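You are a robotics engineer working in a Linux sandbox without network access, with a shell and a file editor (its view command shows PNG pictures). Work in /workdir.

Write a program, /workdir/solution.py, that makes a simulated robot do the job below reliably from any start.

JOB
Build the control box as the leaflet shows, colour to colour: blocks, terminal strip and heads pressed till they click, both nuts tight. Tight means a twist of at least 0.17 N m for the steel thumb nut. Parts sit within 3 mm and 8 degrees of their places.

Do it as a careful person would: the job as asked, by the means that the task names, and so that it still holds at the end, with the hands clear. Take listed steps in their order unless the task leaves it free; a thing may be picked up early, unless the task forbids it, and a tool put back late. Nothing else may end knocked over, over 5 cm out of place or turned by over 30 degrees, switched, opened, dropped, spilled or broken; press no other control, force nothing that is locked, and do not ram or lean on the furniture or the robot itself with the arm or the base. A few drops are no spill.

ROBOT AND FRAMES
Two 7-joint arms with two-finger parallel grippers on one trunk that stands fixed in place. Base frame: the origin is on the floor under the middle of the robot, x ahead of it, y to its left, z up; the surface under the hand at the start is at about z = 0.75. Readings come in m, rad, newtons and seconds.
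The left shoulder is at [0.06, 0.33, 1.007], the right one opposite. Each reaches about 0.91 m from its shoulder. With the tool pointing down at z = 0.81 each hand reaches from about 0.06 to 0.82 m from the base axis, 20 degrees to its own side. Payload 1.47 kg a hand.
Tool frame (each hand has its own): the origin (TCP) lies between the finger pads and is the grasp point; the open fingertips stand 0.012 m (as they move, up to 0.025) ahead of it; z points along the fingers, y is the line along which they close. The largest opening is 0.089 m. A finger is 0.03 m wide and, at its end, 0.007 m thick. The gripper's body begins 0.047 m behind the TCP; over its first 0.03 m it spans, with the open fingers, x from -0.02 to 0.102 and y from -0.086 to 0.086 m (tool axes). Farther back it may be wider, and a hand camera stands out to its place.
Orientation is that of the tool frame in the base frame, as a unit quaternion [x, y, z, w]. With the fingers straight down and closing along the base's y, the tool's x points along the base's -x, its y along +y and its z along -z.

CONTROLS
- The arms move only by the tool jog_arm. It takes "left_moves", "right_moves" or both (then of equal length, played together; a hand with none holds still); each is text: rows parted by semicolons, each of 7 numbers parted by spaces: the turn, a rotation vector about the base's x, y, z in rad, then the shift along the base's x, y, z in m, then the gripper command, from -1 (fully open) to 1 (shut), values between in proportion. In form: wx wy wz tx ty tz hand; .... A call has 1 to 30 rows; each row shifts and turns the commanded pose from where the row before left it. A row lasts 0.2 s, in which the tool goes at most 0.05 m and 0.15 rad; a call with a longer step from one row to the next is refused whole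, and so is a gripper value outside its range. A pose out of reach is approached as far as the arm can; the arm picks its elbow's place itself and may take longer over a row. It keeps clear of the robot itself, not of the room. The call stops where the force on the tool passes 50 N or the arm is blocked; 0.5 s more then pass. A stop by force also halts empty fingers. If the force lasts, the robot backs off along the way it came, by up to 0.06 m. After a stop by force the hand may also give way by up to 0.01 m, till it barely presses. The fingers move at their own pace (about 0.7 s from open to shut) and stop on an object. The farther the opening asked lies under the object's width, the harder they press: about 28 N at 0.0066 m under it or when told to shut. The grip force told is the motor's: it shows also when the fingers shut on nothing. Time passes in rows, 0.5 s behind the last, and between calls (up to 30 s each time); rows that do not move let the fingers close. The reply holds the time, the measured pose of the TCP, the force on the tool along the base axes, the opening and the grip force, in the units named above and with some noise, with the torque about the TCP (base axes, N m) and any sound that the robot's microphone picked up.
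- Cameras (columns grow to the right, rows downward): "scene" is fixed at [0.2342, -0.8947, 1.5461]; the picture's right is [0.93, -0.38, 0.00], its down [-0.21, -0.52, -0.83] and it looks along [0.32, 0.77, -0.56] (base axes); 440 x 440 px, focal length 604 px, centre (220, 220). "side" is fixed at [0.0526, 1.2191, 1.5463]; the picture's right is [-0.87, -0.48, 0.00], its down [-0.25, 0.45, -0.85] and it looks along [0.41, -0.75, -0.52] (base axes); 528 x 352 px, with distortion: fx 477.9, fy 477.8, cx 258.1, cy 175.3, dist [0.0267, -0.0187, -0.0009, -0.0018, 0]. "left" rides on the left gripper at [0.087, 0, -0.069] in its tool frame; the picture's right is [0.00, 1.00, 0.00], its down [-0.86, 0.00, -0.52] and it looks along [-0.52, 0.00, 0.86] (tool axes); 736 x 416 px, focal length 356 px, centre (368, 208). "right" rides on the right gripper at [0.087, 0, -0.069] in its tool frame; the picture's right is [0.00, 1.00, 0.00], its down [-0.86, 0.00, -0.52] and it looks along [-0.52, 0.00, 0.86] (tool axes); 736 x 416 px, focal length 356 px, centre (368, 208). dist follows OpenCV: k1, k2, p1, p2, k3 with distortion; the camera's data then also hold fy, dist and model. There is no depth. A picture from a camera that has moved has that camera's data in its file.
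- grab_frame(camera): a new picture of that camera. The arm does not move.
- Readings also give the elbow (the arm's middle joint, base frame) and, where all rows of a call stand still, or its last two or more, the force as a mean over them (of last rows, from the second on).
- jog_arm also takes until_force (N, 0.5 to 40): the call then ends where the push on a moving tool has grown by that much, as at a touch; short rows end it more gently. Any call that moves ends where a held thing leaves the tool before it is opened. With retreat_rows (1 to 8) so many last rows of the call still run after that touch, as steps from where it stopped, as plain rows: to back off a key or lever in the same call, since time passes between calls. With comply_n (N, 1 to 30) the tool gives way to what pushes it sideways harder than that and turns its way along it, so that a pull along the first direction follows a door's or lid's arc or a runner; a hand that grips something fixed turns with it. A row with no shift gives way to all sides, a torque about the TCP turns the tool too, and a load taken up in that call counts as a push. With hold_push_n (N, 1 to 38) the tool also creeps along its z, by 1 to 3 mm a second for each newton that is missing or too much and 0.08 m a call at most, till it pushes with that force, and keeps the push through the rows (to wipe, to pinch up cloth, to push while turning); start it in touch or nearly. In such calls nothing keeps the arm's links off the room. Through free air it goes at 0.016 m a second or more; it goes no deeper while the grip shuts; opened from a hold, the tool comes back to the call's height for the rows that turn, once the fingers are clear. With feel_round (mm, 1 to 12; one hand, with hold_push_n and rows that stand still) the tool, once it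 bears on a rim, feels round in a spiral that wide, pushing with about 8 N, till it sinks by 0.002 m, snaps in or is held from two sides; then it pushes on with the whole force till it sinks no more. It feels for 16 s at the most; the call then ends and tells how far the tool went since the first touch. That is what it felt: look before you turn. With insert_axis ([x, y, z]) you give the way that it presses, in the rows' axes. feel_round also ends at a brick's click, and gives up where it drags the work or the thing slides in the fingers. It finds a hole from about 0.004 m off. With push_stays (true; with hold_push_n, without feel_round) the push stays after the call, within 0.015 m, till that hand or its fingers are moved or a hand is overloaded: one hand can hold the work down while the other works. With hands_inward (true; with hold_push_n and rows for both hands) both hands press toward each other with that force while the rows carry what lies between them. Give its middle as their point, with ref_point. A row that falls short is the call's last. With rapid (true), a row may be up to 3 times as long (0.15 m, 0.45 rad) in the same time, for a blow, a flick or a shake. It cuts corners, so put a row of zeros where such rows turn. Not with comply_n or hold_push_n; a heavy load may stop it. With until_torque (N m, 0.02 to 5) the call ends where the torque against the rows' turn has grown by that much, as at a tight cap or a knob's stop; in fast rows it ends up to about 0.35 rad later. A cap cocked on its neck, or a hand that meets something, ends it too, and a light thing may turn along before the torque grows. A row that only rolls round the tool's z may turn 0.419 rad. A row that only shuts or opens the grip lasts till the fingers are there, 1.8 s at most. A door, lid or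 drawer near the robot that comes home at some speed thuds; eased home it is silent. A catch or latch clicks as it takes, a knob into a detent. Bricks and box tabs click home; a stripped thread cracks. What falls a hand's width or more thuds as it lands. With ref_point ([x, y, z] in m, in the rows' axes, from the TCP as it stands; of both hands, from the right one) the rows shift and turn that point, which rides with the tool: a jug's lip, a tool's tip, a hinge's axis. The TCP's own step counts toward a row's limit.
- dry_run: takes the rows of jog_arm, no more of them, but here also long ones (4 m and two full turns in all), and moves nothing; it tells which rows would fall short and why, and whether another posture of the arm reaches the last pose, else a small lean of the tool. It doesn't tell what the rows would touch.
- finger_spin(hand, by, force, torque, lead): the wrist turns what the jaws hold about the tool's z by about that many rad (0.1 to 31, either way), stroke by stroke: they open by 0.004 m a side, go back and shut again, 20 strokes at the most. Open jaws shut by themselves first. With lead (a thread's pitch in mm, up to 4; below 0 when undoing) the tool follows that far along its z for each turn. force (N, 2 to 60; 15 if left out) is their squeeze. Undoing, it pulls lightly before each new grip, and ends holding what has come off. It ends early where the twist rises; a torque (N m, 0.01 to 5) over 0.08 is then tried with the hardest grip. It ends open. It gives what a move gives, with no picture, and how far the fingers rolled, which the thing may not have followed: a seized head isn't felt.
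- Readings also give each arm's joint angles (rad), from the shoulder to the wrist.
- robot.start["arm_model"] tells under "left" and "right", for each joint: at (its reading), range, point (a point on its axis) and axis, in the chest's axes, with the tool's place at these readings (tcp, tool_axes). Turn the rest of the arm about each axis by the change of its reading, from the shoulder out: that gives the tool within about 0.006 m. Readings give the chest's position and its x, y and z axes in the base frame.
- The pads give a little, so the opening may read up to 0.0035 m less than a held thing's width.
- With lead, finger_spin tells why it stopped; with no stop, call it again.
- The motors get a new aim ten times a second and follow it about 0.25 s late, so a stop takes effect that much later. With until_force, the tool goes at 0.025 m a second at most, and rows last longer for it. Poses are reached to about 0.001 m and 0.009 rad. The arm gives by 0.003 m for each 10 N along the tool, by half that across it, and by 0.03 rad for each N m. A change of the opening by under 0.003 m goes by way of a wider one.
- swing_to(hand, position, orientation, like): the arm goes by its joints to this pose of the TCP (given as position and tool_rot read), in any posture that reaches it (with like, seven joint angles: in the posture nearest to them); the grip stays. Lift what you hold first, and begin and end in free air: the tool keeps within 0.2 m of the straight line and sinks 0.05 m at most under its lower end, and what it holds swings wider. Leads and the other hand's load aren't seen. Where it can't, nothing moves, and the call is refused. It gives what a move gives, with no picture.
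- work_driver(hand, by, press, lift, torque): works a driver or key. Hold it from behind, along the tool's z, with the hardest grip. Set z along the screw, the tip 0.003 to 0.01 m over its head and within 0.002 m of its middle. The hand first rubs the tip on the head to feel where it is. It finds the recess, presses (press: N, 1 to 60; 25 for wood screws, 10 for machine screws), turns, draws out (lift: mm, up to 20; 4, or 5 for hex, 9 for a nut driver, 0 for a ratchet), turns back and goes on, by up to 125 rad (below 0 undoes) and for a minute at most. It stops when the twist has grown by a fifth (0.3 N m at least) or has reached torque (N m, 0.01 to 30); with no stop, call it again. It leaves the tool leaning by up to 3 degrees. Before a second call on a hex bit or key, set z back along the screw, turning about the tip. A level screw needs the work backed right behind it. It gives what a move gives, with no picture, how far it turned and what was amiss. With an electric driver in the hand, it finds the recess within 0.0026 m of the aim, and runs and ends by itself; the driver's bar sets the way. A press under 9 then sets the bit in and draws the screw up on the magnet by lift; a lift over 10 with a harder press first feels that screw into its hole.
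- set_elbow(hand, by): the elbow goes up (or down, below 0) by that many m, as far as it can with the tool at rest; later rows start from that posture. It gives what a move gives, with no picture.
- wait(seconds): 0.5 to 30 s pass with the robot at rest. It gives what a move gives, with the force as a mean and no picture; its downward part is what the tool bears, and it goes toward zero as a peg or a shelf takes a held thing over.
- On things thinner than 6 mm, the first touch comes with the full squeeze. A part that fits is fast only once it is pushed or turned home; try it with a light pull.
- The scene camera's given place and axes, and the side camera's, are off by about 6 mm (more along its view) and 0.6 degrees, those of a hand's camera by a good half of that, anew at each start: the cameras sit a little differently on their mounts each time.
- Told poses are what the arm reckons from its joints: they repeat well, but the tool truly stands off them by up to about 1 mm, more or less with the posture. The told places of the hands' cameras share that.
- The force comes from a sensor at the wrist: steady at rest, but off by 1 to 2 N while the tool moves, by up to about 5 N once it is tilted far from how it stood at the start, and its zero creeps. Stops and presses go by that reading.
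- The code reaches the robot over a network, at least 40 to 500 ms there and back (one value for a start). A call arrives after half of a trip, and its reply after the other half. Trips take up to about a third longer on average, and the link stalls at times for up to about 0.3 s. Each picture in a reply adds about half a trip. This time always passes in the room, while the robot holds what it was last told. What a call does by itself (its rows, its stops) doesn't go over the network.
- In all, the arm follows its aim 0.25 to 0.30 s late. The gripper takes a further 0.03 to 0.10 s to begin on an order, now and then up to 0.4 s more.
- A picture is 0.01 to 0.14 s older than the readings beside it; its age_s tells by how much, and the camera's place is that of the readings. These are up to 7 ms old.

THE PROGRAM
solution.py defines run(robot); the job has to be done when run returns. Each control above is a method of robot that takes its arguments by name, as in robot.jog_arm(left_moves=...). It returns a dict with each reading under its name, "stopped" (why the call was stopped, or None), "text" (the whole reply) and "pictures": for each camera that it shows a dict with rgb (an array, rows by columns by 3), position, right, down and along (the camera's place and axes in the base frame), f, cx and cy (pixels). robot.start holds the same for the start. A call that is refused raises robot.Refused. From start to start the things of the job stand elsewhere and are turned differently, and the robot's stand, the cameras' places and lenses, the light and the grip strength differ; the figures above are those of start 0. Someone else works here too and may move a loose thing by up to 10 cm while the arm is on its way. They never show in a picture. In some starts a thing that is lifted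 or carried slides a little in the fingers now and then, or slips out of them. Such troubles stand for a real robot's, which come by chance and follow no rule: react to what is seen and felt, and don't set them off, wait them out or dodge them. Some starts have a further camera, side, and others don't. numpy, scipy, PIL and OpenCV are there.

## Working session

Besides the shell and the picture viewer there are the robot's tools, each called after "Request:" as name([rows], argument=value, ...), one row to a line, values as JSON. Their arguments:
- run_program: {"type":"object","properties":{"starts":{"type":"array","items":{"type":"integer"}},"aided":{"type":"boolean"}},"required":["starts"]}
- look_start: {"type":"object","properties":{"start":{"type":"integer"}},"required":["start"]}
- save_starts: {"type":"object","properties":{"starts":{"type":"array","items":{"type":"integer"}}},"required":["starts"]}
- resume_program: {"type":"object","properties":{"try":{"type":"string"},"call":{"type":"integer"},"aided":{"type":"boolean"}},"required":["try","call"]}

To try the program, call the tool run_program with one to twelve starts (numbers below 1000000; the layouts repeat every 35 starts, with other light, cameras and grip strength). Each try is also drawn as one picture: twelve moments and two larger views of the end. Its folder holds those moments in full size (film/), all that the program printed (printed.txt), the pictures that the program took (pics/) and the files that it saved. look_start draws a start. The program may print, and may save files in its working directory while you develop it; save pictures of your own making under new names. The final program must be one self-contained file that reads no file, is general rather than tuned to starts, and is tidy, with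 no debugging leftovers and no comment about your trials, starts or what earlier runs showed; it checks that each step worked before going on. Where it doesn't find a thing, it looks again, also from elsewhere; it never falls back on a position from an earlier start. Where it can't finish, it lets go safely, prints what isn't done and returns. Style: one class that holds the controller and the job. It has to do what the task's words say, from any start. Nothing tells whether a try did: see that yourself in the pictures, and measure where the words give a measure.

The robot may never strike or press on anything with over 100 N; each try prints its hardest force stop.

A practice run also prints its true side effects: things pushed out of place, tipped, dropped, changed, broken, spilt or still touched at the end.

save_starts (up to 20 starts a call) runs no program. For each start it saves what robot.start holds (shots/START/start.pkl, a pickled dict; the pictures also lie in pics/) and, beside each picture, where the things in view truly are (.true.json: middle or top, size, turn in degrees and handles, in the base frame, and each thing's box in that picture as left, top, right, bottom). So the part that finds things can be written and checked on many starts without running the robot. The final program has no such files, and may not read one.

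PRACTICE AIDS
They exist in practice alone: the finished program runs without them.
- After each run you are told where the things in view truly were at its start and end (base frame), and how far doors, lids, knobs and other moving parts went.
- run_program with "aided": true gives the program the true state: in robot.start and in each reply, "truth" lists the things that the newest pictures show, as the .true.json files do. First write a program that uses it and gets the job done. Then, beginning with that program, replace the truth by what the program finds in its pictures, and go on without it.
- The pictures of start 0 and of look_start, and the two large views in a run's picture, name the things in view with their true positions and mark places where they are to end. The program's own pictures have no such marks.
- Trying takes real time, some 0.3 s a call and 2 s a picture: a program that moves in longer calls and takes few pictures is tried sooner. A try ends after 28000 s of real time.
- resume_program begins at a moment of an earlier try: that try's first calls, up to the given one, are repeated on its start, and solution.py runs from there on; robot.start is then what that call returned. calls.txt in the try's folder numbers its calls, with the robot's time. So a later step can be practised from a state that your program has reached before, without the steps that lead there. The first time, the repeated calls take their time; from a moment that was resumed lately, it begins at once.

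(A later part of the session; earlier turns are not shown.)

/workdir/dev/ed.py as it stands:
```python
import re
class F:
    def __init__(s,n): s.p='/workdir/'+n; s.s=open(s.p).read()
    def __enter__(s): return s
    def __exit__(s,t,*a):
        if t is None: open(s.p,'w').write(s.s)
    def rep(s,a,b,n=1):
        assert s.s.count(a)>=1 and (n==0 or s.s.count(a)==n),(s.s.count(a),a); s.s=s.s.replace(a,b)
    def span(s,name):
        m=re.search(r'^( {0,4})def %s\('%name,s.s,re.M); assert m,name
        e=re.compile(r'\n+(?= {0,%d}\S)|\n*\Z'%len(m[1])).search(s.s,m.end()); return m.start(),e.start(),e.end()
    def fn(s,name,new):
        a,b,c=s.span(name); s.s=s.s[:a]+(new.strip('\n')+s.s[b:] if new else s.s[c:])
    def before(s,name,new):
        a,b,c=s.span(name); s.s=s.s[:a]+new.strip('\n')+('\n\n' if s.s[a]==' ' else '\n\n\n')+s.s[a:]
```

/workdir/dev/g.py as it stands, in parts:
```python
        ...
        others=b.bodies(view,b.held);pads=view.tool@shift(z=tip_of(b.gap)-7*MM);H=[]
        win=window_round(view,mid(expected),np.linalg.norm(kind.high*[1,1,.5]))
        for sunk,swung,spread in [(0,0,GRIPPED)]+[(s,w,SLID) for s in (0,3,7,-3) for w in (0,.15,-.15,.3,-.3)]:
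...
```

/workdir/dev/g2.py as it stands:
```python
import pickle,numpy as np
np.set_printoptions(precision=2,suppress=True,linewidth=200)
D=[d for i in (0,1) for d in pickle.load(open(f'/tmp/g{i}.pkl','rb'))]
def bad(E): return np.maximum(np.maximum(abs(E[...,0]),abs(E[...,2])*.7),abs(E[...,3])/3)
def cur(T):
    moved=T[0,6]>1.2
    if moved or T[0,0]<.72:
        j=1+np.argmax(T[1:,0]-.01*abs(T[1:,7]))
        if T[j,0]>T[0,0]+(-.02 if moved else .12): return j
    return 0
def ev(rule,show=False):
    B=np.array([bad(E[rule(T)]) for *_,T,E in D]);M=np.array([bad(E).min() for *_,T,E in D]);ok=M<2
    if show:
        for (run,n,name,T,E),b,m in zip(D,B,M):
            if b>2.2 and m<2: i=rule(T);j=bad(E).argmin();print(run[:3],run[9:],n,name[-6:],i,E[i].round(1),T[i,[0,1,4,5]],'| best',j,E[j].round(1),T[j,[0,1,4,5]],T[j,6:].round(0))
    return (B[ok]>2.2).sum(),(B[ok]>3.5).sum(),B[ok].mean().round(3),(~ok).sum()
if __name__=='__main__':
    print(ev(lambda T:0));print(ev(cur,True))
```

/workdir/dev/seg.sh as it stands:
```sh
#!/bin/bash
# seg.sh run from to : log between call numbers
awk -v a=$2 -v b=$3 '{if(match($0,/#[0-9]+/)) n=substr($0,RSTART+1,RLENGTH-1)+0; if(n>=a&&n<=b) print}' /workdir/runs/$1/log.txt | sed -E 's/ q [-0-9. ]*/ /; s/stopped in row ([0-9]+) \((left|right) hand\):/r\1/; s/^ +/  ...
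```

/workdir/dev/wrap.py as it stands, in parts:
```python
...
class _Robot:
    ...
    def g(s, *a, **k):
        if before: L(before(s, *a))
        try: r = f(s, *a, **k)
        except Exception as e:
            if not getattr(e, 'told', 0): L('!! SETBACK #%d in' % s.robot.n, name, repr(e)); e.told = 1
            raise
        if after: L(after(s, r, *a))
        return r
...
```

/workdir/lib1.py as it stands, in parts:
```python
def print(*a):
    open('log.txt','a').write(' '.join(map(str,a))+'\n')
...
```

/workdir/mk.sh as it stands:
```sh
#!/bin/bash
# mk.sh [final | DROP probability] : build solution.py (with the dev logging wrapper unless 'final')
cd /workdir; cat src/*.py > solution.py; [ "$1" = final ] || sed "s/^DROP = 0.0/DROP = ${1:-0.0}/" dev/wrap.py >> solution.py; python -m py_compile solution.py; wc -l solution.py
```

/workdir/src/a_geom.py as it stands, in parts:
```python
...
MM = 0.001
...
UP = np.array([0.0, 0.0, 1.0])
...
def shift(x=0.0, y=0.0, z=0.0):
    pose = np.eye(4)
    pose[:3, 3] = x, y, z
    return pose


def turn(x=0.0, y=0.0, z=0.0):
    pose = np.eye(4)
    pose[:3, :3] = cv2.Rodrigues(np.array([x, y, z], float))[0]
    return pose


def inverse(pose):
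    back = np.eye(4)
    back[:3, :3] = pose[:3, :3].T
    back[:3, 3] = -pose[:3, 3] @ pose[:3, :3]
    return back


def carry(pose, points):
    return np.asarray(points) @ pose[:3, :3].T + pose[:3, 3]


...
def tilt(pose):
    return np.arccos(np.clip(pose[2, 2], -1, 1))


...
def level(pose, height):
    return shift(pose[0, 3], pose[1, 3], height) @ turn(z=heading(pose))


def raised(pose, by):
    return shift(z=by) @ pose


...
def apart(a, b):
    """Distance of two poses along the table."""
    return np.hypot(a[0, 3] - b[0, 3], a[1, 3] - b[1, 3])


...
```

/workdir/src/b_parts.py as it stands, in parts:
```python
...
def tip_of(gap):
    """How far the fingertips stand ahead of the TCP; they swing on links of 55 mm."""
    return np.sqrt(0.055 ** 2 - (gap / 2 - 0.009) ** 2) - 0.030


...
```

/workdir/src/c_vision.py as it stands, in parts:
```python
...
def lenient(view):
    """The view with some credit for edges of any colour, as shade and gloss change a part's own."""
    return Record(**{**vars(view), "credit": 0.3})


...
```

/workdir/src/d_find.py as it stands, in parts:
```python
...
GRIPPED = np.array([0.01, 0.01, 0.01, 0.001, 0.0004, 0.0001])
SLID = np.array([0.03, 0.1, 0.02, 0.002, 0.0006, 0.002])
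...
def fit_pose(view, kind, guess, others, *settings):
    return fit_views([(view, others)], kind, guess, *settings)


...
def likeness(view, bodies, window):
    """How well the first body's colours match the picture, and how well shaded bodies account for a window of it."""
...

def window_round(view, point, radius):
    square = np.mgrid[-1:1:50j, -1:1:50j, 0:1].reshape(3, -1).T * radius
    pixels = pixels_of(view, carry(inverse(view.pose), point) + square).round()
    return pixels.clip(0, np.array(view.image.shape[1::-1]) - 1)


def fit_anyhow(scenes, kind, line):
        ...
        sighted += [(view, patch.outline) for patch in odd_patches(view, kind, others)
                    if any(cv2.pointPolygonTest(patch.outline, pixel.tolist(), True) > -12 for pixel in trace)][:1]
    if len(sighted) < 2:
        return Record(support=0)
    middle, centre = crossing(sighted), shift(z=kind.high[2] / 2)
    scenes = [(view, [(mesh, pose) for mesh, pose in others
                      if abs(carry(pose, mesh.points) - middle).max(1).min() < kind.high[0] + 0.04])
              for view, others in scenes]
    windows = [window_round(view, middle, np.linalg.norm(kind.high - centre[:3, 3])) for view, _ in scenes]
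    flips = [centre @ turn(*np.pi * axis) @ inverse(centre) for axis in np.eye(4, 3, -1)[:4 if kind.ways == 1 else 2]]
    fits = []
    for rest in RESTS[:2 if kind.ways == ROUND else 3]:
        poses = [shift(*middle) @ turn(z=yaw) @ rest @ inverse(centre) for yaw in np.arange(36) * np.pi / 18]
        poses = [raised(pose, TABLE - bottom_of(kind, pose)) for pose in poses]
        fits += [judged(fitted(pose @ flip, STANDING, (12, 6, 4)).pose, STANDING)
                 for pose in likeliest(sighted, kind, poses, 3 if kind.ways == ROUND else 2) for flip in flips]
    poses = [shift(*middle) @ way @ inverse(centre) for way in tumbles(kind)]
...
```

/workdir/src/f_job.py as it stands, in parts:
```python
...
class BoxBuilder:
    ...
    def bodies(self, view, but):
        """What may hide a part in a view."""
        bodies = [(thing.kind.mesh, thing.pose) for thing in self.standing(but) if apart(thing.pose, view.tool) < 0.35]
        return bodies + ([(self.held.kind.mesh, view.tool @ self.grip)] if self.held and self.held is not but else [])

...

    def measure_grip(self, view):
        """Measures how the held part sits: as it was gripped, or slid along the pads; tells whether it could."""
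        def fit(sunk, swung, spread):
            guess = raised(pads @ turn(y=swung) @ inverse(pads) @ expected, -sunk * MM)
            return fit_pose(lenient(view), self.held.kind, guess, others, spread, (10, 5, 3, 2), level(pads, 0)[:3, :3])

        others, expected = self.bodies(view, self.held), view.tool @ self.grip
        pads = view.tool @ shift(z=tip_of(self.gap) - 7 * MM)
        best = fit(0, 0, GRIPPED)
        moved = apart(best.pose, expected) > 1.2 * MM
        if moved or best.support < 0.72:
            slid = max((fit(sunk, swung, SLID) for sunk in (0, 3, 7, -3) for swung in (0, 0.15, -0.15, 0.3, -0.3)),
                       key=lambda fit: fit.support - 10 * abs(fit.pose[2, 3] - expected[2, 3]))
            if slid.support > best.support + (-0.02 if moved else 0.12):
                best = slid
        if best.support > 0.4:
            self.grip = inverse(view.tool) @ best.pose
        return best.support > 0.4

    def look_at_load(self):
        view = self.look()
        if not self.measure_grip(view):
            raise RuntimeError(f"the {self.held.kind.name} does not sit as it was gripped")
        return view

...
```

```bash
cd /workdir && cat > /tmp/t.py <<'E'
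__name__='x';exec(open('/workdir/dev/g2.py').read())
import itertools
def mk(a,b,p,q,m,gate):
    def rule(T):
        moved=T[0,6]>1.2
        if not moved and T[0,0]>gate: return 0
        s=T[:,0]+a*T[:,1]+b*T[:,5]-p*(abs(T[:,7])+T[:,6])-q*T[:,8];s[0]+=m*(not moved)
        return s.argmax()
    return rule
R=sorted((ev(mk(*k))[:3],k) for k in itertools.product((0,.5),(0,.5,1,2),(0.005,.015,.03),(0,.005,.01),(.03,.08,.15),(.72,.8)))
for r in R[:10]: print(*r[0],r[1])
ev(mk(*R[0][1]),True)
for run,n,name,T,E in D:
    if bad(E).min()>=2 and run[:3]!='022': j=bad(E).argmin();print('NONE',run,n,name,E[0].round(1),T[0,:3],E[j].round(1))
for run,n,name,T,E in D:
    if bad(E).min()<2 and bad(E[0])>2: j=bad(E).argmin();print('REAL',run,n,name,E[0].round(1),T[0,[0,1,5,6]],T[j,[0,1,5,6,7,8]])
E
python /tmp/t.py | sed -E 's/ +/ /g'
```

```text
3 3 0.658 (0, 1, 0.03, 0.01, 0.08, 0.8)
4 3 0.662 (0, 1, 0.03, 0.01, 0.08, 0.72)
4 3 0.663 (0.5, 2, 0.03, 0.01, 0.15, 0.8)
4 3 0.669 (0, 0.5, 0.03, 0.01, 0.03, 0.8)
4 3 0.673 (0, 1, 0.03, 0.01, 0.03, 0.8)
5 3 0.664 (0, 1, 0.03, 0.005, 0.08, 0.8)
5 3 0.664 (0, 1, 0.03, 0.01, 0.15, 0.72)
5 3 0.664 (0, 1, 0.03, 0.01, 0.15, 0.8)
5 3 0.664 (0, 2, 0.03, 0, 0.08, 0.8)
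5 3 0.664 (0, 2, 0.03, 0.01, 0.15, 0.8)
022 42 644 mb nut 0 [ -3.2 -0.5 2.3 -35.8] [0.61 0.62 0.73 0.31] | best 10 [-0.8 -0.5 0.3 -3. ] [0.7 0.72 0.76 0.35] [ 7. -1. 33.]
023 4 365 lunger 0 [ -5.5 -2.2 -4.3 -15.8] [0.78 0.76 0.94 0.02] | best 20 [ 0.8 -1.8 -2.8 3. ] [ 0.19 0.2 0.93 -0.05] [13. 3. 19.]
022 45 473 mb nut 0 [ -2.8 0.3 2.9 -35.7] [0.62 0.61 0.79 0.13] | best 8 [-0.4 0.4 0.3 -1.3] [0.7 0.69 0.8 0.1 ] [ 8. -1. 35.]
NONE 023_start4 368 plunger [ -5.8 -2.5 -4.3 -15.5] [ 0.71 0.68 64. ] [-1.3 -2.8 -2.9 1.5]
NONE 021_start0 72 red block [ 2.3 -0.7 -0.6 -0.6] [ 0.69 0.41 86. ] [ 2. -0.7 0. 0.6]
REAL 022_start42 644 thumb nut [ -3.2 -0.5 2.3 -35.8] [0.61 0.62 0.31 0.29] [ 0.7 0.72 0.35 6.89 -0.81 33.15]
REAL 022_start42 658 thumb nut [-5. 0.8 4.9 0.4] [ 0.43 0.46 -0.13 1.75] [ 0.81 0.81 0.07 3.31 -4.61 0.57]
REAL 022_start55 279 cable gland [ 2. 0.4 -1.2 2.9] [ 0.81 0.81 -0.17 1.33] [ 0.77 0.77 -0.16 0.5 1.03 1.77]
REAL 023_start15 409 plunger [-2.2 1. 2.9 -0.8] [ 0.84 0.84 -0.17 0.05] [ 0.77 0.75 -0.18 1.54 -2.61 1.81]
REAL 023_start4 365 plunger [ -5.5 -2.2 -4.3 -15.8] [0.78 0.76 0.02 0.04] [ 0.19 0.2 -0.05 12.72 2.6 19.09]
REAL 021_start0 147 cable gland [ 2.4 -0.3 0.2 0.4] [ 0.61 0.55 -0.18 1.26] [ 0.77 0.71 -0.2 0.5 1.47 0.19]
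REAL 021_start13 68 red block [-0.7 -0.2 3.2 -0.2] [0.73 0.68 0.03 0.55] [ 0.83 0.83 0.14 0.2 -2.88 0.73]
REAL 021_start13 72 red block [-0.7 0.3 3.2 0.2] [0.65 0.61 0. 0.02] [ 0.77 0.76 0.01 0.68 -2.61 0.59]
REAL 022_start45 473 thumb nut [ -2.8 0.3 2.9 -35.7] [0.62 0.61 0.13 0.94] [ 0.7 0.69 0.1 7.76 -1.19 34.63]
REAL 022_start45 772 collar [ -0.1 -0. 0.3 -17.4] [0.72 0.7 0.23 0.04] [ 0.94 0.91 0.42 1.81 -0.75 17.89]
```

```bash
cd /workdir && python - <<'E'
s=open('/tmp/t.py').read().split('R=sorted')[0];exec(s)
for k in [(0,1,.02,.008,.08,.8),(0,1,.025,.008,.06,.8),(0,1.5,.025,.008,.06,.8),(0,1,.03,.006,.05,.8)]: print(k,*ev(mk(*k)))
E
cat > /tmp/e.py <<'E'
exec(open('/workdir/dev/ed.py').read())
with F('src/f_job.py') as f:
    f.fn('measure_grip','''
    def measure_grip(self, view):
        """Measures how the held part sits: as it was gripped, or slid along the pads; tells whether it could."""
        def fit(sunk, swung, spread):
            guess = raised(pads @ turn(y=swung) @ inverse(pads) @ expected, -sunk * MM)
            return fit_pose(lenient(view), kind, guess, others, spread, (10, 5, 3, 2), level(pads, 0)[:3, :3])

        def merit(option):
            shading = likeness(view, [(kind.mesh, option.pose), view.fingers] + others, window)[1]
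            slid, swung = apart(option.pose, expected) + abs(option.pose - expected)[2, 3], inverse(expected) @ option.pose
            return option.support + shading - 25 * slid - 0.45 * tilt(swung) + 0.06 * (option is best and in_place)

        kind, others, expected = self.held.kind, self.bodies(view, self.held), view.tool @ self.grip
        pads = view.tool @ shift(z=tip_of(self.gap) - 7 * MM)
        window = window_round(view, kind, carry(expected, UP * kind.high[2] / 2))
        best = fit(0, 0, GRIPPED)
        in_place = apart(best.pose, expected) < 1.2 * MM
        if not in_place or best.support < 0.78:
            guesses = product((0, 3, 7, -3), (0, 0.15, -0.15, 0.3, -0.3))
            best = max([best] + [fit(sunk, swung, SLID) for sunk, swung in guesses], key=merit)
        if best.support > 0.4:
            self.grip = inverse(view.tool) @ best.pose
        return best.support > 0.4
'''.replace('guesses','slides'))
with F('src/d_find.py') as f:
    f.rep('''def window_round(view, point, radius):
    square = np.mgrid[-1:1:50j, -1:1:50j, 0:1].reshape(3, -1).T * radius
''','''def window_round(view, kind, point):
    """A grid of pixels that takes in a part with its middle at a point."""
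    square = np.mgrid[-1:1:50j, -1:1:50j, 0:1].reshape(3, -1).T * np.linalg.norm(kind.high * (1, 1, 0.5))
''')
    f.rep("window_round(view, middle, np.linalg.norm(kind.high - centre[:3, 3]))","window_round(view, kind, middle)")
with F('dev/g.py') as f: f.rep("window_round(view,mid(expected),np.linalg.norm(kind.high*[1,1,.5]))","window_round(view,kind,mid(expected))")
E
python /tmp/e.py && ./mk.sh; dev/seg.sh 023_start11 180 194 150 | grep -v "locate [^c]" | head -30
```

```text
(0, 1, 0.02, 0.008, 0.08, 0.8) 5 3 0.667 25
(0, 1, 0.025, 0.008, 0.06, 0.8) 6 3 0.672 25
(0, 1.5, 0.025, 0.008, 0.06, 0.8) 5 3 0.671 25
(0, 1, 0.03, 0.006, 0.05, 0.8) 6 3 0.672 25
1832 solution.py
 #180 look 
 ~ confirm terminal strip sup 0.91 n 77 (0.6936 -0.0679 0.7582 y116.7 t0.9) d [-12. -9.1 5.1 0. 0. 0.1] ERR [0.5 0.4 0.6] tilt 0
== cover x0 #180 cpu 22
 pick cover left (0.7435 0.2363 0.7499 y89.6 t0.0) cost 1.99 lean 0.25 open 72 w 58 -> 
 #181  l [0.6925, -0.0647, 0.8553] F [-0.2, 0.1, 0.1] gap 0.0389 
 #182  l [0.7436, 0.238, 0.8359] F [-0.3, -0.4, 0.4] gap 0.072 
 #184 look 
 ~ locate cover sup 0.71 n 394 (0.7431 0.2357 0.7498 y89.5 t0.1) d [-0.9 0.2 -0.5 -0.4 -0.6 -0.2] ERR [-0.3 -0.1 -0.2] tilt 0
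 #185  l 5 [0.7433, 0.2381, 0.8241] F [0.0, -0.1, 0.7] gap 0.072 
 #186  l 5 [0.7431, 0.2378, 0.7857] F [-0.4, 0.0, 0.2] gap 0.072 
 #187  l [0.7431, 0.2379, 0.7858] F [-0.2, 0.2, 0.8] gap 0.058 
!! SETBACK #187 in insert RuntimeError('there is no way to let go of the cover as it is held')
 put_down
 #188  l [0.5577, 0.1039, 0.8644] F [-0.5, 0.3, -1.2] gap 0.058 
 #190 look held ERR [0.3 0. 0.4] tilt 0
 ~ fit cover sup 0.76 n 258 (0.5597 0.1049 0.8284 y-153.8 t0.4) d [ 2.4 -1.9 1.8 -0.1 -0.1 -0. ] ERR [0.5 0. 0.4] tilt 0
 #191  l [0.5582, 0.104, 0.8642] F [-0.4, 0.6, -1.6] gap 0.058 
 #192  l 4 [0.558, 0.1031, 0.7919] F [-0.6, 0.1, -1.0] gap 0.058 
 #193  l 2.5 [0.5579, 0.104, 0.7859] F [-0.6, -0.2, -0.8] gap 0.058 r9 TOUCH 
 #194  l [0.5581, 0.104, 0.7859] F [-0.7, 0.1, 0.1] gap 0.0644 
== cover x0 #194 cpu 23
 pick cover right (0.5598 0.1050 0.7506 y-153.4 t0.3) cost 0.28 lean 0.00 open 72 w 58 -> 
```

```bash
cd /workdir && sed -i 's/- 25 \* slid - 0.45 \* tilt(swung) + 0.06 \*/- 28 * slid - 0.5 * tilt(swung) + 0.08 */' src/f_job.py && ./mk.sh
```

```text
1832 solution.py
```

Request:
run_program(starts=[18,19,21,24,25,26,28,29,30,32,33,34], aided=true)

```text
start 18: the program ran to its end; ended at 1150 s after 479 calls; force stops 0; side effects: none; picture: runs/024_start18/film.png
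truly, at the start (base frame, m): control box base middle [0.561, -0.003, 0.781], turned -91.0 degrees; cable gland middle [0.411, 0.139, 0.758], turned 58.0 degrees; control box cover middle [0.674, 0.191, 0.775], turned 94.0 degrees; button collar middle [0.462, -0.128, 0.755], turned 118.0 degrees; plunger middle [0.695, -0.451, 0.77], turned -9.0 degrees; button collar middle [0.644, -0.203, 0.755], turned -127.0 degrees; plunger middle [0.677, -0.1, 0.77], turned 150.0 degrees; button collar middle [0.657, -0.03, 0.755], turned 177.0 degrees; pilot lamp middle [0.396, -0.193, 0.77], turned -49.0 degrees; contact block middle [0.519, 0.283, 0.768], turned -114.0 degrees; contact block middle [0.395, 0.277, 0.768], turned -157.0 degrees; contact block middle [0.52, 0.371, 0.768], turned -51.0 degrees; terminal strip middle [0.569, 0.16, 0.766], turned 124.0 degrees; steel thumb nut middle [0.451, -0.225, 0.757], turned -33.0 degrees; steel thumb nut middle [0.406, 0.011, 0.757], turned -179.0 degrees; stop mushroom middle [0.625, -0.344, 0.767], turned 19.0 degrees
truly, at the end (base frame, m): control box base middle [0.562, -0.003, 0.781], turned -91.0 degrees; cable gland middle [0.56, -0.132, 0.765], turned -91.0 degrees; control box cover middle [0.563, -0.003, 0.799], turned -91.0 degrees; button collar middle [0.564, 0.048, 0.809], turned 87.0 degrees; plunger middle [0.563, -0.003, 0.814], turned 40.0 degrees; button collar middle [0.563, -0.003, 0.809], turned -82.0 degrees; plunger middle [0.564, 0.049, 0.814], turned 178.0 degrees; button collar middle [0.562, -0.055, 0.809], turned -138.0 degrees; pilot lamp middle [0.562, -0.056, 0.814], turned -35.0 degrees; contact block middle [0.563, 0.049, 0.776], turned 89.0 degrees; contact block middle [0.562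, -0.003, 0.776], turned -91.0 degrees; contact block middle [0.561, -0.055, 0.776], turned -91.0 degrees; terminal strip middle [0.561, -0.029, 0.774], turned 89.0 degrees; steel thumb nut middle [0.564, 0.094, 0.811], turned -54.0 degrees; steel thumb nut middle [0.56, -0.1, 0.811], turned 50.0 degrees; stop mushroom middle [0.564, 0.049, 0.832], turned 63.0 degrees
The control box is built.

start 19: the program ran to its end; ended at 1117 s after 479 calls; force stops 0; side effects: none; picture: runs/024_start19/film.png
truly, at the start (base frame, m): control box base middle [0.639, 0.179, 0.781], turned -146.0 degrees; cable gland middle [0.487, 0.305, 0.758], turned 162.0 degrees; control box cover middle [0.702, 0.445, 0.775], turned 96.0 degrees; button collar middle [0.377, 0.065, 0.755], turned -75.0 degrees; plunger middle [0.498, -0.028, 0.77], turned 33.0 degrees; button collar middle [0.848, -0.177, 0.755], turned -159.0 degrees; plunger middle [0.46, 0.076, 0.77], turned 86.0 degrees; button collar middle [0.591, -0.225, 0.755], turned 133.0 degrees; pilot lamp middle [0.533, 0.057, 0.77], turned 164.0 degrees; contact block middle [0.556, 0.306, 0.768], turned 65.0 degrees; contact block middle [0.458, 0.397, 0.768], turned 19.0 degrees; contact block middle [0.678, 0.046, 0.768], turned -139.0 degrees; terminal strip middle [0.477, 0.129, 0.766], turned 10.0 degrees; steel thumb nut middle [0.392, -0.167, 0.757], turned -16.0 degrees; steel thumb nut middle [0.576, 0.05, 0.757], turned -2.0 degrees; stop mushroom middle [0.462, -0.08, 0.767], turned 150.0 degrees
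truly, at the end (base frame, m): control box base middle [0.637, 0.181, 0.781], turned -146.0 degrees; cable gland middle [0.529, 0.11, 0.765], turned -146.0 degrees; control box cover middle [0.637, 0.18, 0.799], turned -146.0 degrees; button collar middle [0.681, 0.209, 0.809], turned -27.0 degrees; plunger middle [0.637, 0.18, 0.814], turned 67.0 degrees; button collar middle [0.593, 0.152, 0.809], turned -92.0 degrees; plunger middle [0.68, 0.209, 0.814], turned 111.0 degrees; button collar middle [0.637, 0.181, 0.809], turned -163.0 degrees; pilot lamp middle [0.593, 0.152, 0.814], turned -131.0 degrees; contact block middle [0.68, 0.21, 0.776], turned 33.0 degrees; contact block middle [0.637, 0.181, 0.776], turned 34.0 degrees; contact block middle [0.594, 0.153, 0.776], turned -147.0 degrees; terminal strip middle [0.615, 0.167, 0.774], turned 33.0 degrees; steel thumb nut middle [0.718, 0.235, 0.811], turned 29.0 degrees; steel thumb nut middle [0.556, 0.128, 0.811], turned 26.0 degrees; stop mushroom middle [0.68, 0.209, 0.832], turned -177.0 degrees
The control box is built.

start 21: the program ran to its end; ended at 1401 s after 620 calls; force stops 0; side effects: none; picture: runs/024_start21/film.png
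truly, at the start (base frame, m): control box base middle [0.539, 0.059, 0.781], turned -149.0 degrees; cable gland middle [0.61, 0.22, 0.758], turned -126.0 degrees; control box cover middle [0.695, 0.32, 0.775], turned -90.0 degrees; button collar middle [0.727, 0.087, 0.755], turned -84.0 degrees; plunger middle [0.472, -0.097, 0.77], turned 45.0 degrees; button collar middle [0.452, -0.183, 0.755], turned -106.0 degrees; plunger middle [0.516, -0.082, 0.77], turned -118.0 degrees; button collar middle [0.663, -0.242, 0.755], turned 56.0 degrees; pilot lamp middle [0.437, -0.059, 0.77], turned 77.0 degrees; contact block middle [0.681, -0.071, 0.768], turned 95.0 degrees; contact block middle [0.785, 0.282, 0.768], turned 137.0 degrees; contact block middle [0.559, 0.327, 0.768], turned 114.0 degrees; terminal strip middle [0.496, 0.25, 0.766], turned -144.0 degrees; steel thumb nut middle [0.572, -0.267, 0.757], turned -179.0 degrees; steel thumb nut middle [0.719, 0.004, 0.757], turned -117.0 degrees; stop mushroom middle [0.541, -0.189, 0.767], turned -41.0 degrees
truly, at the end (base frame, m): control box base middle [0.541, 0.063, 0.781], turned -150.0 degrees; cable gland middle [0.429, -0.002, 0.765], turned -150.0 degrees; control box cover middle [0.541, 0.062, 0.799], turned -150.0 degrees; button collar middle [0.496, 0.035, 0.809], turned -84.0 degrees; plunger middle [0.586, 0.087, 0.814], turned 59.0 degrees; button collar middle [0.587, 0.087, 0.809], turned -30.0 degrees; plunger middle [0.541, 0.062, 0.814], turned -108.0 degrees; button collar middle [0.541, 0.062, 0.809], turned 87.0 degrees; pilot lamp middle [0.496, 0.035, 0.814], turned 105.0 degrees; contact block middle [0.586, 0.088, 0.776], turned 30.0 degrees; contact block middle [0.541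, 0.063, 0.776], turned 30.0 degrees; contact block middle [0.496, 0.037, 0.776], turned -150.0 degrees; terminal strip middle [0.519, 0.05, 0.774], turned -150.0 degrees; steel thumb nut middle [0.625, 0.111, 0.811], turned -127.0 degrees; steel thumb nut middle [0.457, 0.014, 0.811], turned -107.0 degrees; stop mushroom middle [0.586, 0.087, 0.832], turned -12.0 degrees
The control box is built.

start 24: the program ran to its end; ended at 1103 s after 485 calls; force stops 0; side effects: none; picture: runs/024_start24/film.png
truly, at the start (base frame, m): control box base middle [0.606, -0.063, 0.781], turned 30.0 degrees; cable gland middle [0.502, 0.257, 0.758], turned 71.0 degrees; control box cover middle [0.77, 0.385, 0.775], turned -1.0 degrees; button collar middle [0.437, -0.16, 0.755], turned 148.0 degrees; plunger middle [0.47, 0.172, 0.77], turned -72.0 degrees; button collar middle [0.517, -0.203, 0.755], turned -36.0 degrees; plunger middle [0.439, -0.062, 0.77], turned 83.0 degrees; button collar middle [0.671, -0.243, 0.755], turned 22.0 degrees; pilot lamp middle [0.386, -0.043, 0.77], turned -119.0 degrees; contact block middle [0.556, 0.206, 0.768], turned 67.0 degrees; contact block middle [0.375, 0.282, 0.768], turned -164.0 degrees; contact block middle [0.675, 0.236, 0.768], turned -118.0 degrees; terminal strip middle [0.617, 0.181, 0.766], turned 14.0 degrees; steel thumb nut middle [0.544, 0.058, 0.757], turned -70.0 degrees; steel thumb nut middle [0.472, 0.059, 0.757], turned -55.0 degrees; stop mushroom middle [0.692, -0.41, 0.767], turned 150.0 degrees
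truly, at the end (base frame, m): control box base middle [0.565, -0.088, 0.781], turned -52.0 degrees; cable gland middle [0.645, -0.189, 0.765], turned -52.0 degrees; control box cover middle [0.565, -0.088, 0.799], turned -52.0 degrees; button collar middle [0.534, -0.047, 0.809], turned 96.0 degrees; plunger middle [0.565, -0.088, 0.814], turned -92.0 degrees; button collar middle [0.598, -0.129, 0.809], turned 33.0 degrees; plunger middle [0.533, -0.047, 0.814], turned 94.0 degrees; button collar middle [0.566, -0.088, 0.809], turned 30.0 degrees; pilot lamp middle [0.597, -0.129, 0.814], turned -143.0 degrees; contact block middle [0.532, -0.047, 0.776], turned -52.0 degrees; contact block middle [0.565, -0.088, 0.776], turned 129.0 degrees; contact block middle [0.597, -0.129, 0.776], turned 128.0 degrees; terminal strip middle [0.581, -0.109, 0.774], turned -51.0 degrees; steel thumb nut middle [0.504, -0.012, 0.811], turned -156.0 degrees; steel thumb nut middle [0.625, -0.164, 0.811], turned 179.0 degrees; stop mushroom middle [0.533, -0.048, 0.832], turned -172.0 degrees
The control box is built.

start 25: the program ran to its end; ended at 1208 s after 481 calls; force stops 0; side effects: none; picture: runs/024_start25/film.png
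truly, at the start (base frame, m): control box base middle [0.627, 0.15, 0.781], turned 89.0 degrees; cable gland middle [0.68, 0.311, 0.758], turned -29.0 degrees; control box cover middle [0.433, 0.446, 0.775], turned -88.0 degrees; button collar middle [0.674, -0.059, 0.755], turned -157.0 degrees; plunger middle [0.499, -0.181, 0.77], turned 150.0 degrees; button collar middle [0.582, -0.118, 0.755], turned -170.0 degrees; plunger middle [0.71, -0.221, 0.77], turned 16.0 degrees; button collar middle [0.76, 0.158, 0.755], turned 69.0 degrees; pilot lamp middle [0.709, 0.02, 0.77], turned -93.0 degrees; contact block middle [0.515, 0.526, 0.768], turned -50.0 degrees; contact block middle [0.775, 0.291, 0.768], turned -126.0 degrees; contact block middle [0.743, 0.228, 0.768], turned -46.0 degrees; terminal strip middle [0.511, 0.301, 0.766], turned 158.0 degrees; steel thumb nut middle [0.503, 0.374, 0.757], turned -111.0 degrees; steel thumb nut middle [0.522, 0.123, 0.757], turned 0.0 degrees; stop mushroom middle [0.518, 0.003, 0.767], turned -84.0 degrees
truly, at the end (base frame, m): control box base middle [0.622, 0.15, 0.781], turned 88.0 degrees; cable gland middle [0.627, 0.279, 0.765], turned 88.0 degrees; control box cover middle [0.621, 0.15, 0.799], turned 88.0 degrees; button collar middle [0.622, 0.149, 0.809], turned 156.0 degrees; plunger middle [0.62, 0.098, 0.814], turned 175.0 degrees; button collar middle [0.62, 0.098, 0.809], turned 173.0 degrees; plunger middle [0.622, 0.15, 0.814], turned 53.0 degrees; button collar middle [0.624, 0.202, 0.809], turned 7.0 degrees; pilot lamp middle [0.623, 0.201, 0.814], turned -80.0 degrees; contact block middle [0.62, 0.098, 0.776], turned -92.0 degrees; contact block middle [0.622, 0.15, 0.776], turned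 88.0 degrees; contact block middle [0.624, 0.201, 0.776], turned -92.0 degrees; terminal strip middle [0.623, 0.175, 0.774], turned 88.0 degrees; steel thumb nut middle [0.619, 0.053, 0.811], turned 36.0 degrees; steel thumb nut middle [0.626, 0.246, 0.811], turned 8.0 degrees; stop mushroom middle [0.619, 0.098, 0.832], turned -76.0 degrees
The control box is built.

start 26: the program ran to its end; ended at 1326 s after 529 calls; force stops 0; side effects: none; picture: runs/024_start26/film.png
truly, at the start (base frame, m): control box base middle [0.641, 0.164, 0.781], turned -94.0 degrees; cable gland middle [0.506, 0.365, 0.758], turned 169.0 degrees; control box cover middle [0.699, 0.455, 0.775], turned -88.0 degrees; button collar middle [0.508, -0.141, 0.755], turned 119.0 degrees; plunger middle [0.754, -0.058, 0.77], turned 92.0 degrees; button collar middle [0.723, 0.039, 0.755], turned -108.0 degrees; plunger middle [0.513, 0.214, 0.77], turned 73.0 degrees; button collar middle [0.839, -0.159, 0.755], turned -40.0 degrees; pilot lamp middle [0.68, -0.11, 0.77], turned -150.0 degrees; contact block middle [0.73, 0.138, 0.768], turned -86.0 degrees; contact block middle [0.476, 0.319, 0.768], turned 168.0 degrees; contact block middle [0.495, 0.168, 0.768], turned -3.0 degrees; terminal strip middle [0.741, 0.264, 0.766], turned 63.0 degrees; steel thumb nut middle [0.782, 0.129, 0.757], turned 170.0 degrees; steel thumb nut middle [0.494, -0.056, 0.757], turned -19.0 degrees; stop mushroom middle [0.676, -0.171, 0.767], turned 61.0 degrees
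truly, at the end (base frame, m): control box base middle [0.64, 0.165, 0.781], turned -95.0 degrees; cable gland middle [0.63, 0.036, 0.765], turned -95.0 degrees; control box cover middle [0.641, 0.164, 0.799], turned -95.0 degrees; button collar middle [0.646, 0.216, 0.809], turned 100.0 degrees; plunger middle [0.641, 0.165, 0.814], turned 119.0 degrees; button collar middle [0.641, 0.164, 0.809], turned -143.0 degrees; plunger middle [0.646, 0.216, 0.814], turned 83.0 degrees; button collar middle [0.637, 0.112, 0.809], turned -64.0 degrees; pilot lamp middle [0.637, 0.112, 0.814], turned -143.0 degrees; contact block middle [0.645, 0.217, 0.776], turned -95.0 degrees; contact block middle [0.64, 0.165, 0.776], turned 85.0 degrees; contact block middle [0.636, 0.113, 0.776], turned -95.0 degrees; terminal strip middle [0.638, 0.139, 0.774], turned -95.0 degrees; steel thumb nut middle [0.632, 0.068, 0.811], turned 110.0 degrees; steel thumb nut middle [0.649, 0.262, 0.811], turned 169.0 degrees; stop mushroom middle [0.645, 0.216, 0.832], turned 95.0 degrees
The control box is built.

start 28: the program ran to its end; ended at 1020 s after 453 calls; force stops 0; side effects: none; picture: runs/024_start28/film.png
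truly, at the start (base frame, m): control box base middle [0.565, -0.023, 0.781], turned 86.0 degrees; cable gland middle [0.461, 0.198, 0.758], turned -4.0 degrees; control box cover middle [0.466, 0.382, 0.775], turned -114.0 degrees; button collar middle [0.477, -0.272, 0.755], turned 1.0 degrees; plunger middle [0.421, -0.095, 0.77], turned -127.0 degrees; button collar middle [0.515, -0.401, 0.755], turned -102.0 degrees; plunger middle [0.628, -0.088, 0.77], turned 169.0 degrees; button collar middle [0.585, -0.392, 0.755], turned 9.0 degrees; pilot lamp middle [0.629, -0.27, 0.77], turned -155.0 degrees; contact block middle [0.485, 0.024, 0.768], turned -24.0 degrees; contact block middle [0.635, 0.025, 0.768], turned -176.0 degrees; contact block middle [0.463, 0.122, 0.768], turned -115.0 degrees; terminal strip middle [0.574, 0.167, 0.766], turned 130.0 degrees; steel thumb nut middle [0.554, -0.239, 0.757], turned -168.0 degrees; steel thumb nut middle [0.493, -0.328, 0.757], turned 42.0 degrees; stop mushroom middle [0.677, -0.134, 0.767], turned -114.0 degrees
truly, at the end (base frame, m): control box base middle [0.566, -0.024, 0.781], turned 85.0 degrees; cable gland middle [0.576, 0.105, 0.765], turned 85.0 degrees; control box cover middle [0.565, -0.023, 0.799], turned 85.0 degrees; button collar middle [0.57, 0.029, 0.809], turned 41.0 degrees; plunger middle [0.56, -0.075, 0.814], turned -133.0 degrees; button collar middle [0.561, -0.074, 0.809], turned -31.0 degrees; plunger middle [0.565, -0.023, 0.814], turned 166.0 degrees; button collar middle [0.566, -0.023, 0.809], turned 65.0 degrees; pilot lamp middle [0.569, 0.029, 0.814], turned -113.0 degrees; contact block middle [0.561, -0.075, 0.776], turned 86.0 degrees; contact block middle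 [0.566, -0.024, 0.776], turned 85.0 degrees; contact block middle [0.57, 0.028, 0.776], turned -95.0 degrees; terminal strip middle [0.568, 0.002, 0.774], turned 85.0 degrees; steel thumb nut middle [0.557, -0.12, 0.811], turned -148.0 degrees; steel thumb nut middle [0.574, 0.073, 0.811], turned 108.0 degrees; stop mushroom middle [0.561, -0.075, 0.832], turned -104.0 degrees
The control box is built.

start 29: the program ran to its end; ended at 1138 s after 531 calls; force stops 0; side effects: none; picture: runs/024_start29/film.png
truly, at the start (base frame, m): control box base middle [0.305, 0.072, 0.781], turned 103.0 degrees; cable gland middle [0.385, 0.321, 0.758], turned -122.0 degrees; control box cover middle [0.411, 0.404, 0.775], turned 175.0 degrees; button collar middle [0.472, 0.106, 0.755], turned -87.0 degrees; plunger middle [0.653, -0.3, 0.77], turned 57.0 degrees; button collar middle [0.355, -0.371, 0.755], turned -52.0 degrees; plunger middle [0.272, -0.34, 0.77], turned -35.0 degrees; button collar middle [0.572, -0.245, 0.755], turned 17.0 degrees; pilot lamp middle [0.491, -0.186, 0.77], turned -157.0 degrees; contact block middle [0.533, 0.184, 0.768], turned 54.0 degrees; contact block middle [0.255, 0.337, 0.768], turned 133.0 degrees; contact block middle [0.463, 0.178, 0.768], turned -174.0 degrees; terminal strip middle [0.299, 0.282, 0.766], turned -3.0 degrees; steel thumb nut middle [0.541, 0.01, 0.757], turned -62.0 degrees; steel thumb nut middle [0.297, -0.117, 0.757], turned -178.0 degrees; stop mushroom middle [0.448, -0.136, 0.767], turned -174.0 degrees
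truly, at the end (base frame, m): control box base middle [0.304, 0.074, 0.781], turned 104.0 degrees; cable gland middle [0.274, 0.199, 0.765], turned 104.0 degrees; control box cover middle [0.304, 0.074, 0.799], turned 103.0 degrees; button collar middle [0.317, 0.023, 0.809], turned -103.0 degrees; plunger middle [0.304, 0.074, 0.814], turned 99.0 degrees; button collar middle [0.304, 0.074, 0.809], turned 37.0 degrees; plunger middle [0.316, 0.023, 0.814], turned 24.0 degrees; button collar middle [0.292, 0.125, 0.809], turned 106.0 degrees; pilot lamp middle [0.292, 0.125, 0.814], turned -113.0 degrees; contact block middle [0.317, 0.023, 0.776], turned 104.0 degrees; contact block middle [0.304, 0.074, 0.776], turned 103.0 degrees; contact block middle [0.292, 0.124, 0.776], turned -76.0 degrees; terminal strip middle [0.298, 0.099, 0.774], turned -76.0 degrees; steel thumb nut middle [0.282, 0.168, 0.811], turned -75.0 degrees; steel thumb nut middle [0.327, -0.021, 0.811], turned -16.0 degrees; stop mushroom middle [0.316, 0.023, 0.832], turned -145.0 degrees
The control box is built.

start 30: the program ran to its end; ended at 1059 s after 458 calls; force stops 0; side effects: none; picture: runs/024_start30/film.png
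truly, at the start (base frame, m): control box base middle [0.532, 0.096, 0.781], turned 90.0 degrees; cable gland middle [0.474, 0.262, 0.758], turned -175.0 degrees; control box cover middle [0.669, 0.382, 0.775], turned 179.0 degrees; button collar middle [0.663, -0.277, 0.755], turned 127.0 degrees; plunger middle [0.408, 0.257, 0.77], turned -55.0 degrees; button collar middle [0.504, -0.157, 0.755], turned 105.0 degrees; plunger middle [0.449, 0.027, 0.77], turned 12.0 degrees; button collar middle [0.67, -0.202, 0.755], turned -162.0 degrees; pilot lamp middle [0.641, 0.022, 0.77], turned -21.0 degrees; contact block middle [0.453, 0.181, 0.768], turned -65.0 degrees; contact block middle [0.626, 0.19, 0.768], turned 97.0 degrees; contact block middle [0.56, -0.094, 0.768], turned -29.0 degrees; terminal strip middle [0.471, 0.32, 0.766], turned -50.0 degrees; steel thumb nut middle [0.489, -0.294, 0.757], turned -26.0 degrees; steel thumb nut middle [0.42, -0.022, 0.757], turned 8.0 degrees; stop mushroom middle [0.62, -0.378, 0.767], turned 95.0 degrees
truly, at the end (base frame, m): control box base middle [0.529, 0.096, 0.781], turned 90.0 degrees; cable gland middle [0.529, 0.225, 0.765], turned 90.0 degrees; control box cover middle [0.528, 0.097, 0.799], turned 90.0 degrees; button collar middle [0.529, 0.097, 0.809], turned -173.0 degrees; plunger middle [0.528, 0.045, 0.814], turned -71.0 degrees; button collar middle [0.529, 0.046, 0.809], turned 151.0 degrees; plunger middle [0.528, 0.097, 0.814], turned 11.0 degrees; button collar middle [0.529, 0.149, 0.809], turned -102.0 degrees; pilot lamp middle [0.528, 0.149, 0.814], turned -36.0 degrees; contact block middle [0.529, 0.044, 0.776], turned -90.0 degrees; contact block middle [0.529, 0.096, 0.776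], turned 90.0 degrees; contact block middle [0.529, 0.148, 0.776], turned -90.0 degrees; terminal strip middle [0.529, 0.122, 0.774], turned -90.0 degrees; steel thumb nut middle [0.529, 0.193, 0.811], turned 14.0 degrees; steel thumb nut middle [0.529, -0.001, 0.811], turned -3.0 degrees; stop mushroom middle [0.528, 0.045, 0.832], turned 140.0 degrees
The control box is built.

start 32: the program ran to its end; ended at 1221 s after 461 calls; force stops 0; side effects: none; picture: runs/024_start32/film.png
truly, at the start (base frame, m): control box base middle [0.561, 0.068, 0.781], turned -87.0 degrees; cable gland middle [0.6, 0.38, 0.758], turned 105.0 degrees; control box cover middle [0.687, 0.353, 0.775], turned 103.0 degrees; button collar middle [0.477, -0.204, 0.755], turned 86.0 degrees; plunger middle [0.694, 0.067, 0.77], turned -142.0 degrees; button collar middle [0.622, -0.409, 0.755], turned -161.0 degrees; plunger middle [0.563, -0.36, 0.77], turned 147.0 degrees; button collar middle [0.644, -0.113, 0.755], turned -72.0 degrees; pilot lamp middle [0.482, -0.404, 0.77], turned 101.0 degrees; contact block middle [0.463, -0.019, 0.768], turned 116.0 degrees; contact block middle [0.59, 0.282, 0.768], turned -108.0 degrees; contact block middle [0.474, 0.069, 0.768], turned 119.0 degrees; terminal strip middle [0.503, 0.286, 0.766], turned -11.0 degrees; steel thumb nut middle [0.517, -0.136, 0.757], turned -134.0 degrees; steel thumb nut middle [0.588, -0.106, 0.757], turned 84.0 degrees; stop mushroom middle [0.644, 0.089, 0.767], turned -169.0 degrees
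truly, at the end (base frame, m): control box base middle [0.56, 0.068, 0.781], turned -87.0 degrees; cable gland middle [0.566, -0.061, 0.765], turned -87.0 degrees; control box cover middle [0.56, 0.067, 0.799], turned -87.0 degrees; button collar middle [0.559, 0.119, 0.809], turned 74.0 degrees; plunger middle [0.56, 0.067, 0.814], turned -93.0 degrees; button collar middle [0.563, 0.016, 0.809], turned -83.0 degrees; plunger middle [0.557, 0.119, 0.814], turned -167.0 degrees; button collar middle [0.56, 0.068, 0.809], turned -24.0 degrees; pilot lamp middle [0.563, 0.016, 0.814], turned 149.0 degrees; contact block middle [0.557, 0.12, 0.776], turned 92.0 degrees; contact block middle [0.56, 0.068, 0.776], turned -87.0 degrees; contact block middle [0.562, 0.016, 0.776], turned 93.0 degrees; terminal strip middle [0.561, 0.042, 0.774], turned -87.0 degrees; steel thumb nut middle [0.555, 0.165, 0.811], turned -167.0 degrees; steel thumb nut middle [0.564, -0.029, 0.811], turned 53.0 degrees; stop mushroom middle [0.558, 0.119, 0.832], turned -166.0 degrees
The control box is built.

start 33: the program ran to its end; ended at 1065 s after 466 calls; force stops 0; side effects: none; picture: runs/024_start33/film.png
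truly, at the start (base frame, m): control box base middle [0.579, -0.051, 0.781], turned -145.0 degrees; cable gland middle [0.521, 0.191, 0.758], turned 62.0 degrees; control box cover middle [0.655, 0.388, 0.775], turned 104.0 degrees; button collar middle [0.647, -0.248, 0.755], turned -36.0 degrees; plunger middle [0.55, -0.292, 0.77], turned -87.0 degrees; button collar middle [0.795, -0.274, 0.755], turned -5.0 degrees; plunger middle [0.397, -0.153, 0.77], turned -76.0 degrees; button collar middle [0.434, -0.205, 0.755], turned -11.0 degrees; pilot lamp middle [0.615, -0.393, 0.77], turned 174.0 degrees; contact block middle [0.384, -0.115, 0.768], turned -8.0 degrees; contact block middle [0.561, 0.327, 0.768], turned -121.0 degrees; contact block middle [0.369, 0.17, 0.768], turned 151.0 degrees; terminal strip middle [0.505, 0.287, 0.766], turned 99.0 degrees; steel thumb nut middle [0.341, -0.084, 0.757], turned 166.0 degrees; steel thumb nut middle [0.502, -0.221, 0.757], turned 169.0 degrees; stop mushroom middle [0.373, -0.397, 0.767], turned 16.0 degrees
truly, at the end (base frame, m): control box base middle [0.58, -0.051, 0.781], turned -144.0 degrees; cable gland middle [0.476, -0.127, 0.765], turned -144.0 degrees; control box cover middle [0.579, -0.051, 0.799], turned -144.0 degrees; button collar middle [0.622, -0.021, 0.809], turned -29.0 degrees; plunger middle [0.621, -0.021, 0.814], turned -48.0 degrees; button collar middle [0.538, -0.082, 0.809], turned 16.0 degrees; plunger middle [0.58, -0.052, 0.814], turned -86.0 degrees; button collar middle [0.58, -0.052, 0.809], turned 9.0 degrees; pilot lamp middle [0.538, -0.082, 0.814], turned -167.0 degrees; contact block middle [0.622, -0.02, 0.776], turned 36.0 degrees; contact block middle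 [0.58, -0.051, 0.776], turned -144.0 degrees; contact block middle [0.538, -0.081, 0.776], turned -144.0 degrees; terminal strip middle [0.559, -0.066, 0.774], turned -144.0 degrees; steel thumb nut middle [0.658, 0.007, 0.811], turned -146.0 degrees; steel thumb nut middle [0.501, -0.108, 0.811], turned 156.0 degrees; stop mushroom middle [0.621, -0.021, 0.832], turned 68.0 degrees
The control box is built.

start 34: the program ran to its end; ended at 2367 s after 864 calls; force stops 0; side effects: none; picture: runs/024_start34/film.png
truly, at the start (base frame, m): control box base middle [0.609, -0.017, 0.781], turned -162.0 degrees; cable gland middle [0.615, 0.161, 0.758], turned -170.0 degrees; control box cover middle [0.616, 0.374, 0.775], turned 34.0 degrees; button collar middle [0.384, -0.265, 0.755], turned -48.0 degrees; plunger middle [0.479, -0.24, 0.77], turned -30.0 degrees; button collar middle [0.715, -0.199, 0.755], turned -77.0 degrees; plunger middle [0.48, 0.082, 0.77], turned -24.0 degrees; button collar middle [0.625, -0.296, 0.755], turned 142.0 degrees; pilot lamp middle [0.386, -0.149, 0.77], turned -158.0 degrees; contact block middle [0.404, 0.01, 0.768], turned -157.0 degrees; contact block middle [0.424, 0.176, 0.768], turned 138.0 degrees; contact block middle [0.516, 0.196, 0.768], turned 48.0 degrees; terminal strip middle [0.455, 0.329, 0.766], turned -155.0 degrees; steel thumb nut middle [0.566, -0.211, 0.757], turned -32.0 degrees; steel thumb nut middle [0.509, -0.305, 0.757], turned 100.0 degrees; stop mushroom middle [0.843, -0.185, 0.767], turned 20.0 degrees
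truly, at the end (base frame, m): control box base middle [0.518, 0.018, 0.781], turned 173.0 degrees; cable gland middle [0.39, 0.034, 0.765], turned 173.0 degrees; control box cover middle [0.517, 0.017, 0.799], turned 173.0 degrees; button collar middle [0.384, -0.265, 0.755], turned -48.0 degrees; plunger middle [0.479, -0.24, 0.77], turned -30.0 degrees; button collar middle [0.715, -0.199, 0.755], turned -77.0 degrees; plunger middle [0.48, 0.082, 0.77], turned -24.0 degrees; button collar middle [0.625, -0.296, 0.755], turned 142.0 degrees; pilot lamp middle [0.386, -0.149, 0.77], turned -158.0 degrees; contact block middle [0.57, 0.011, 0.776], turned 174.0 degrees; contact block middle [0.466, 0.024, 0.776], turned -7.0 degrees; terminal strip middle [0.492, 0.021, 0.774], turned 173.0 degrees; steel thumb nut middle [0.614, 0.006, 0.811], turned -59.0 degrees; steel thumb nut middle [0.422, 0.029, 0.816], turned 72.0 degrees; stop mushroom middle [0.843, -0.185, 0.767], turned 20.0 degrees; start button head middle [0.474, -0.147, 0.762], turned 164.0 degrees
Stopped, as the fingers did not get hold of the thumb nut. Not done: thumb nut, collar, collar, collar, plunger, plunger, pilot lamp, mushroom head, start head, lamp lens.
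```

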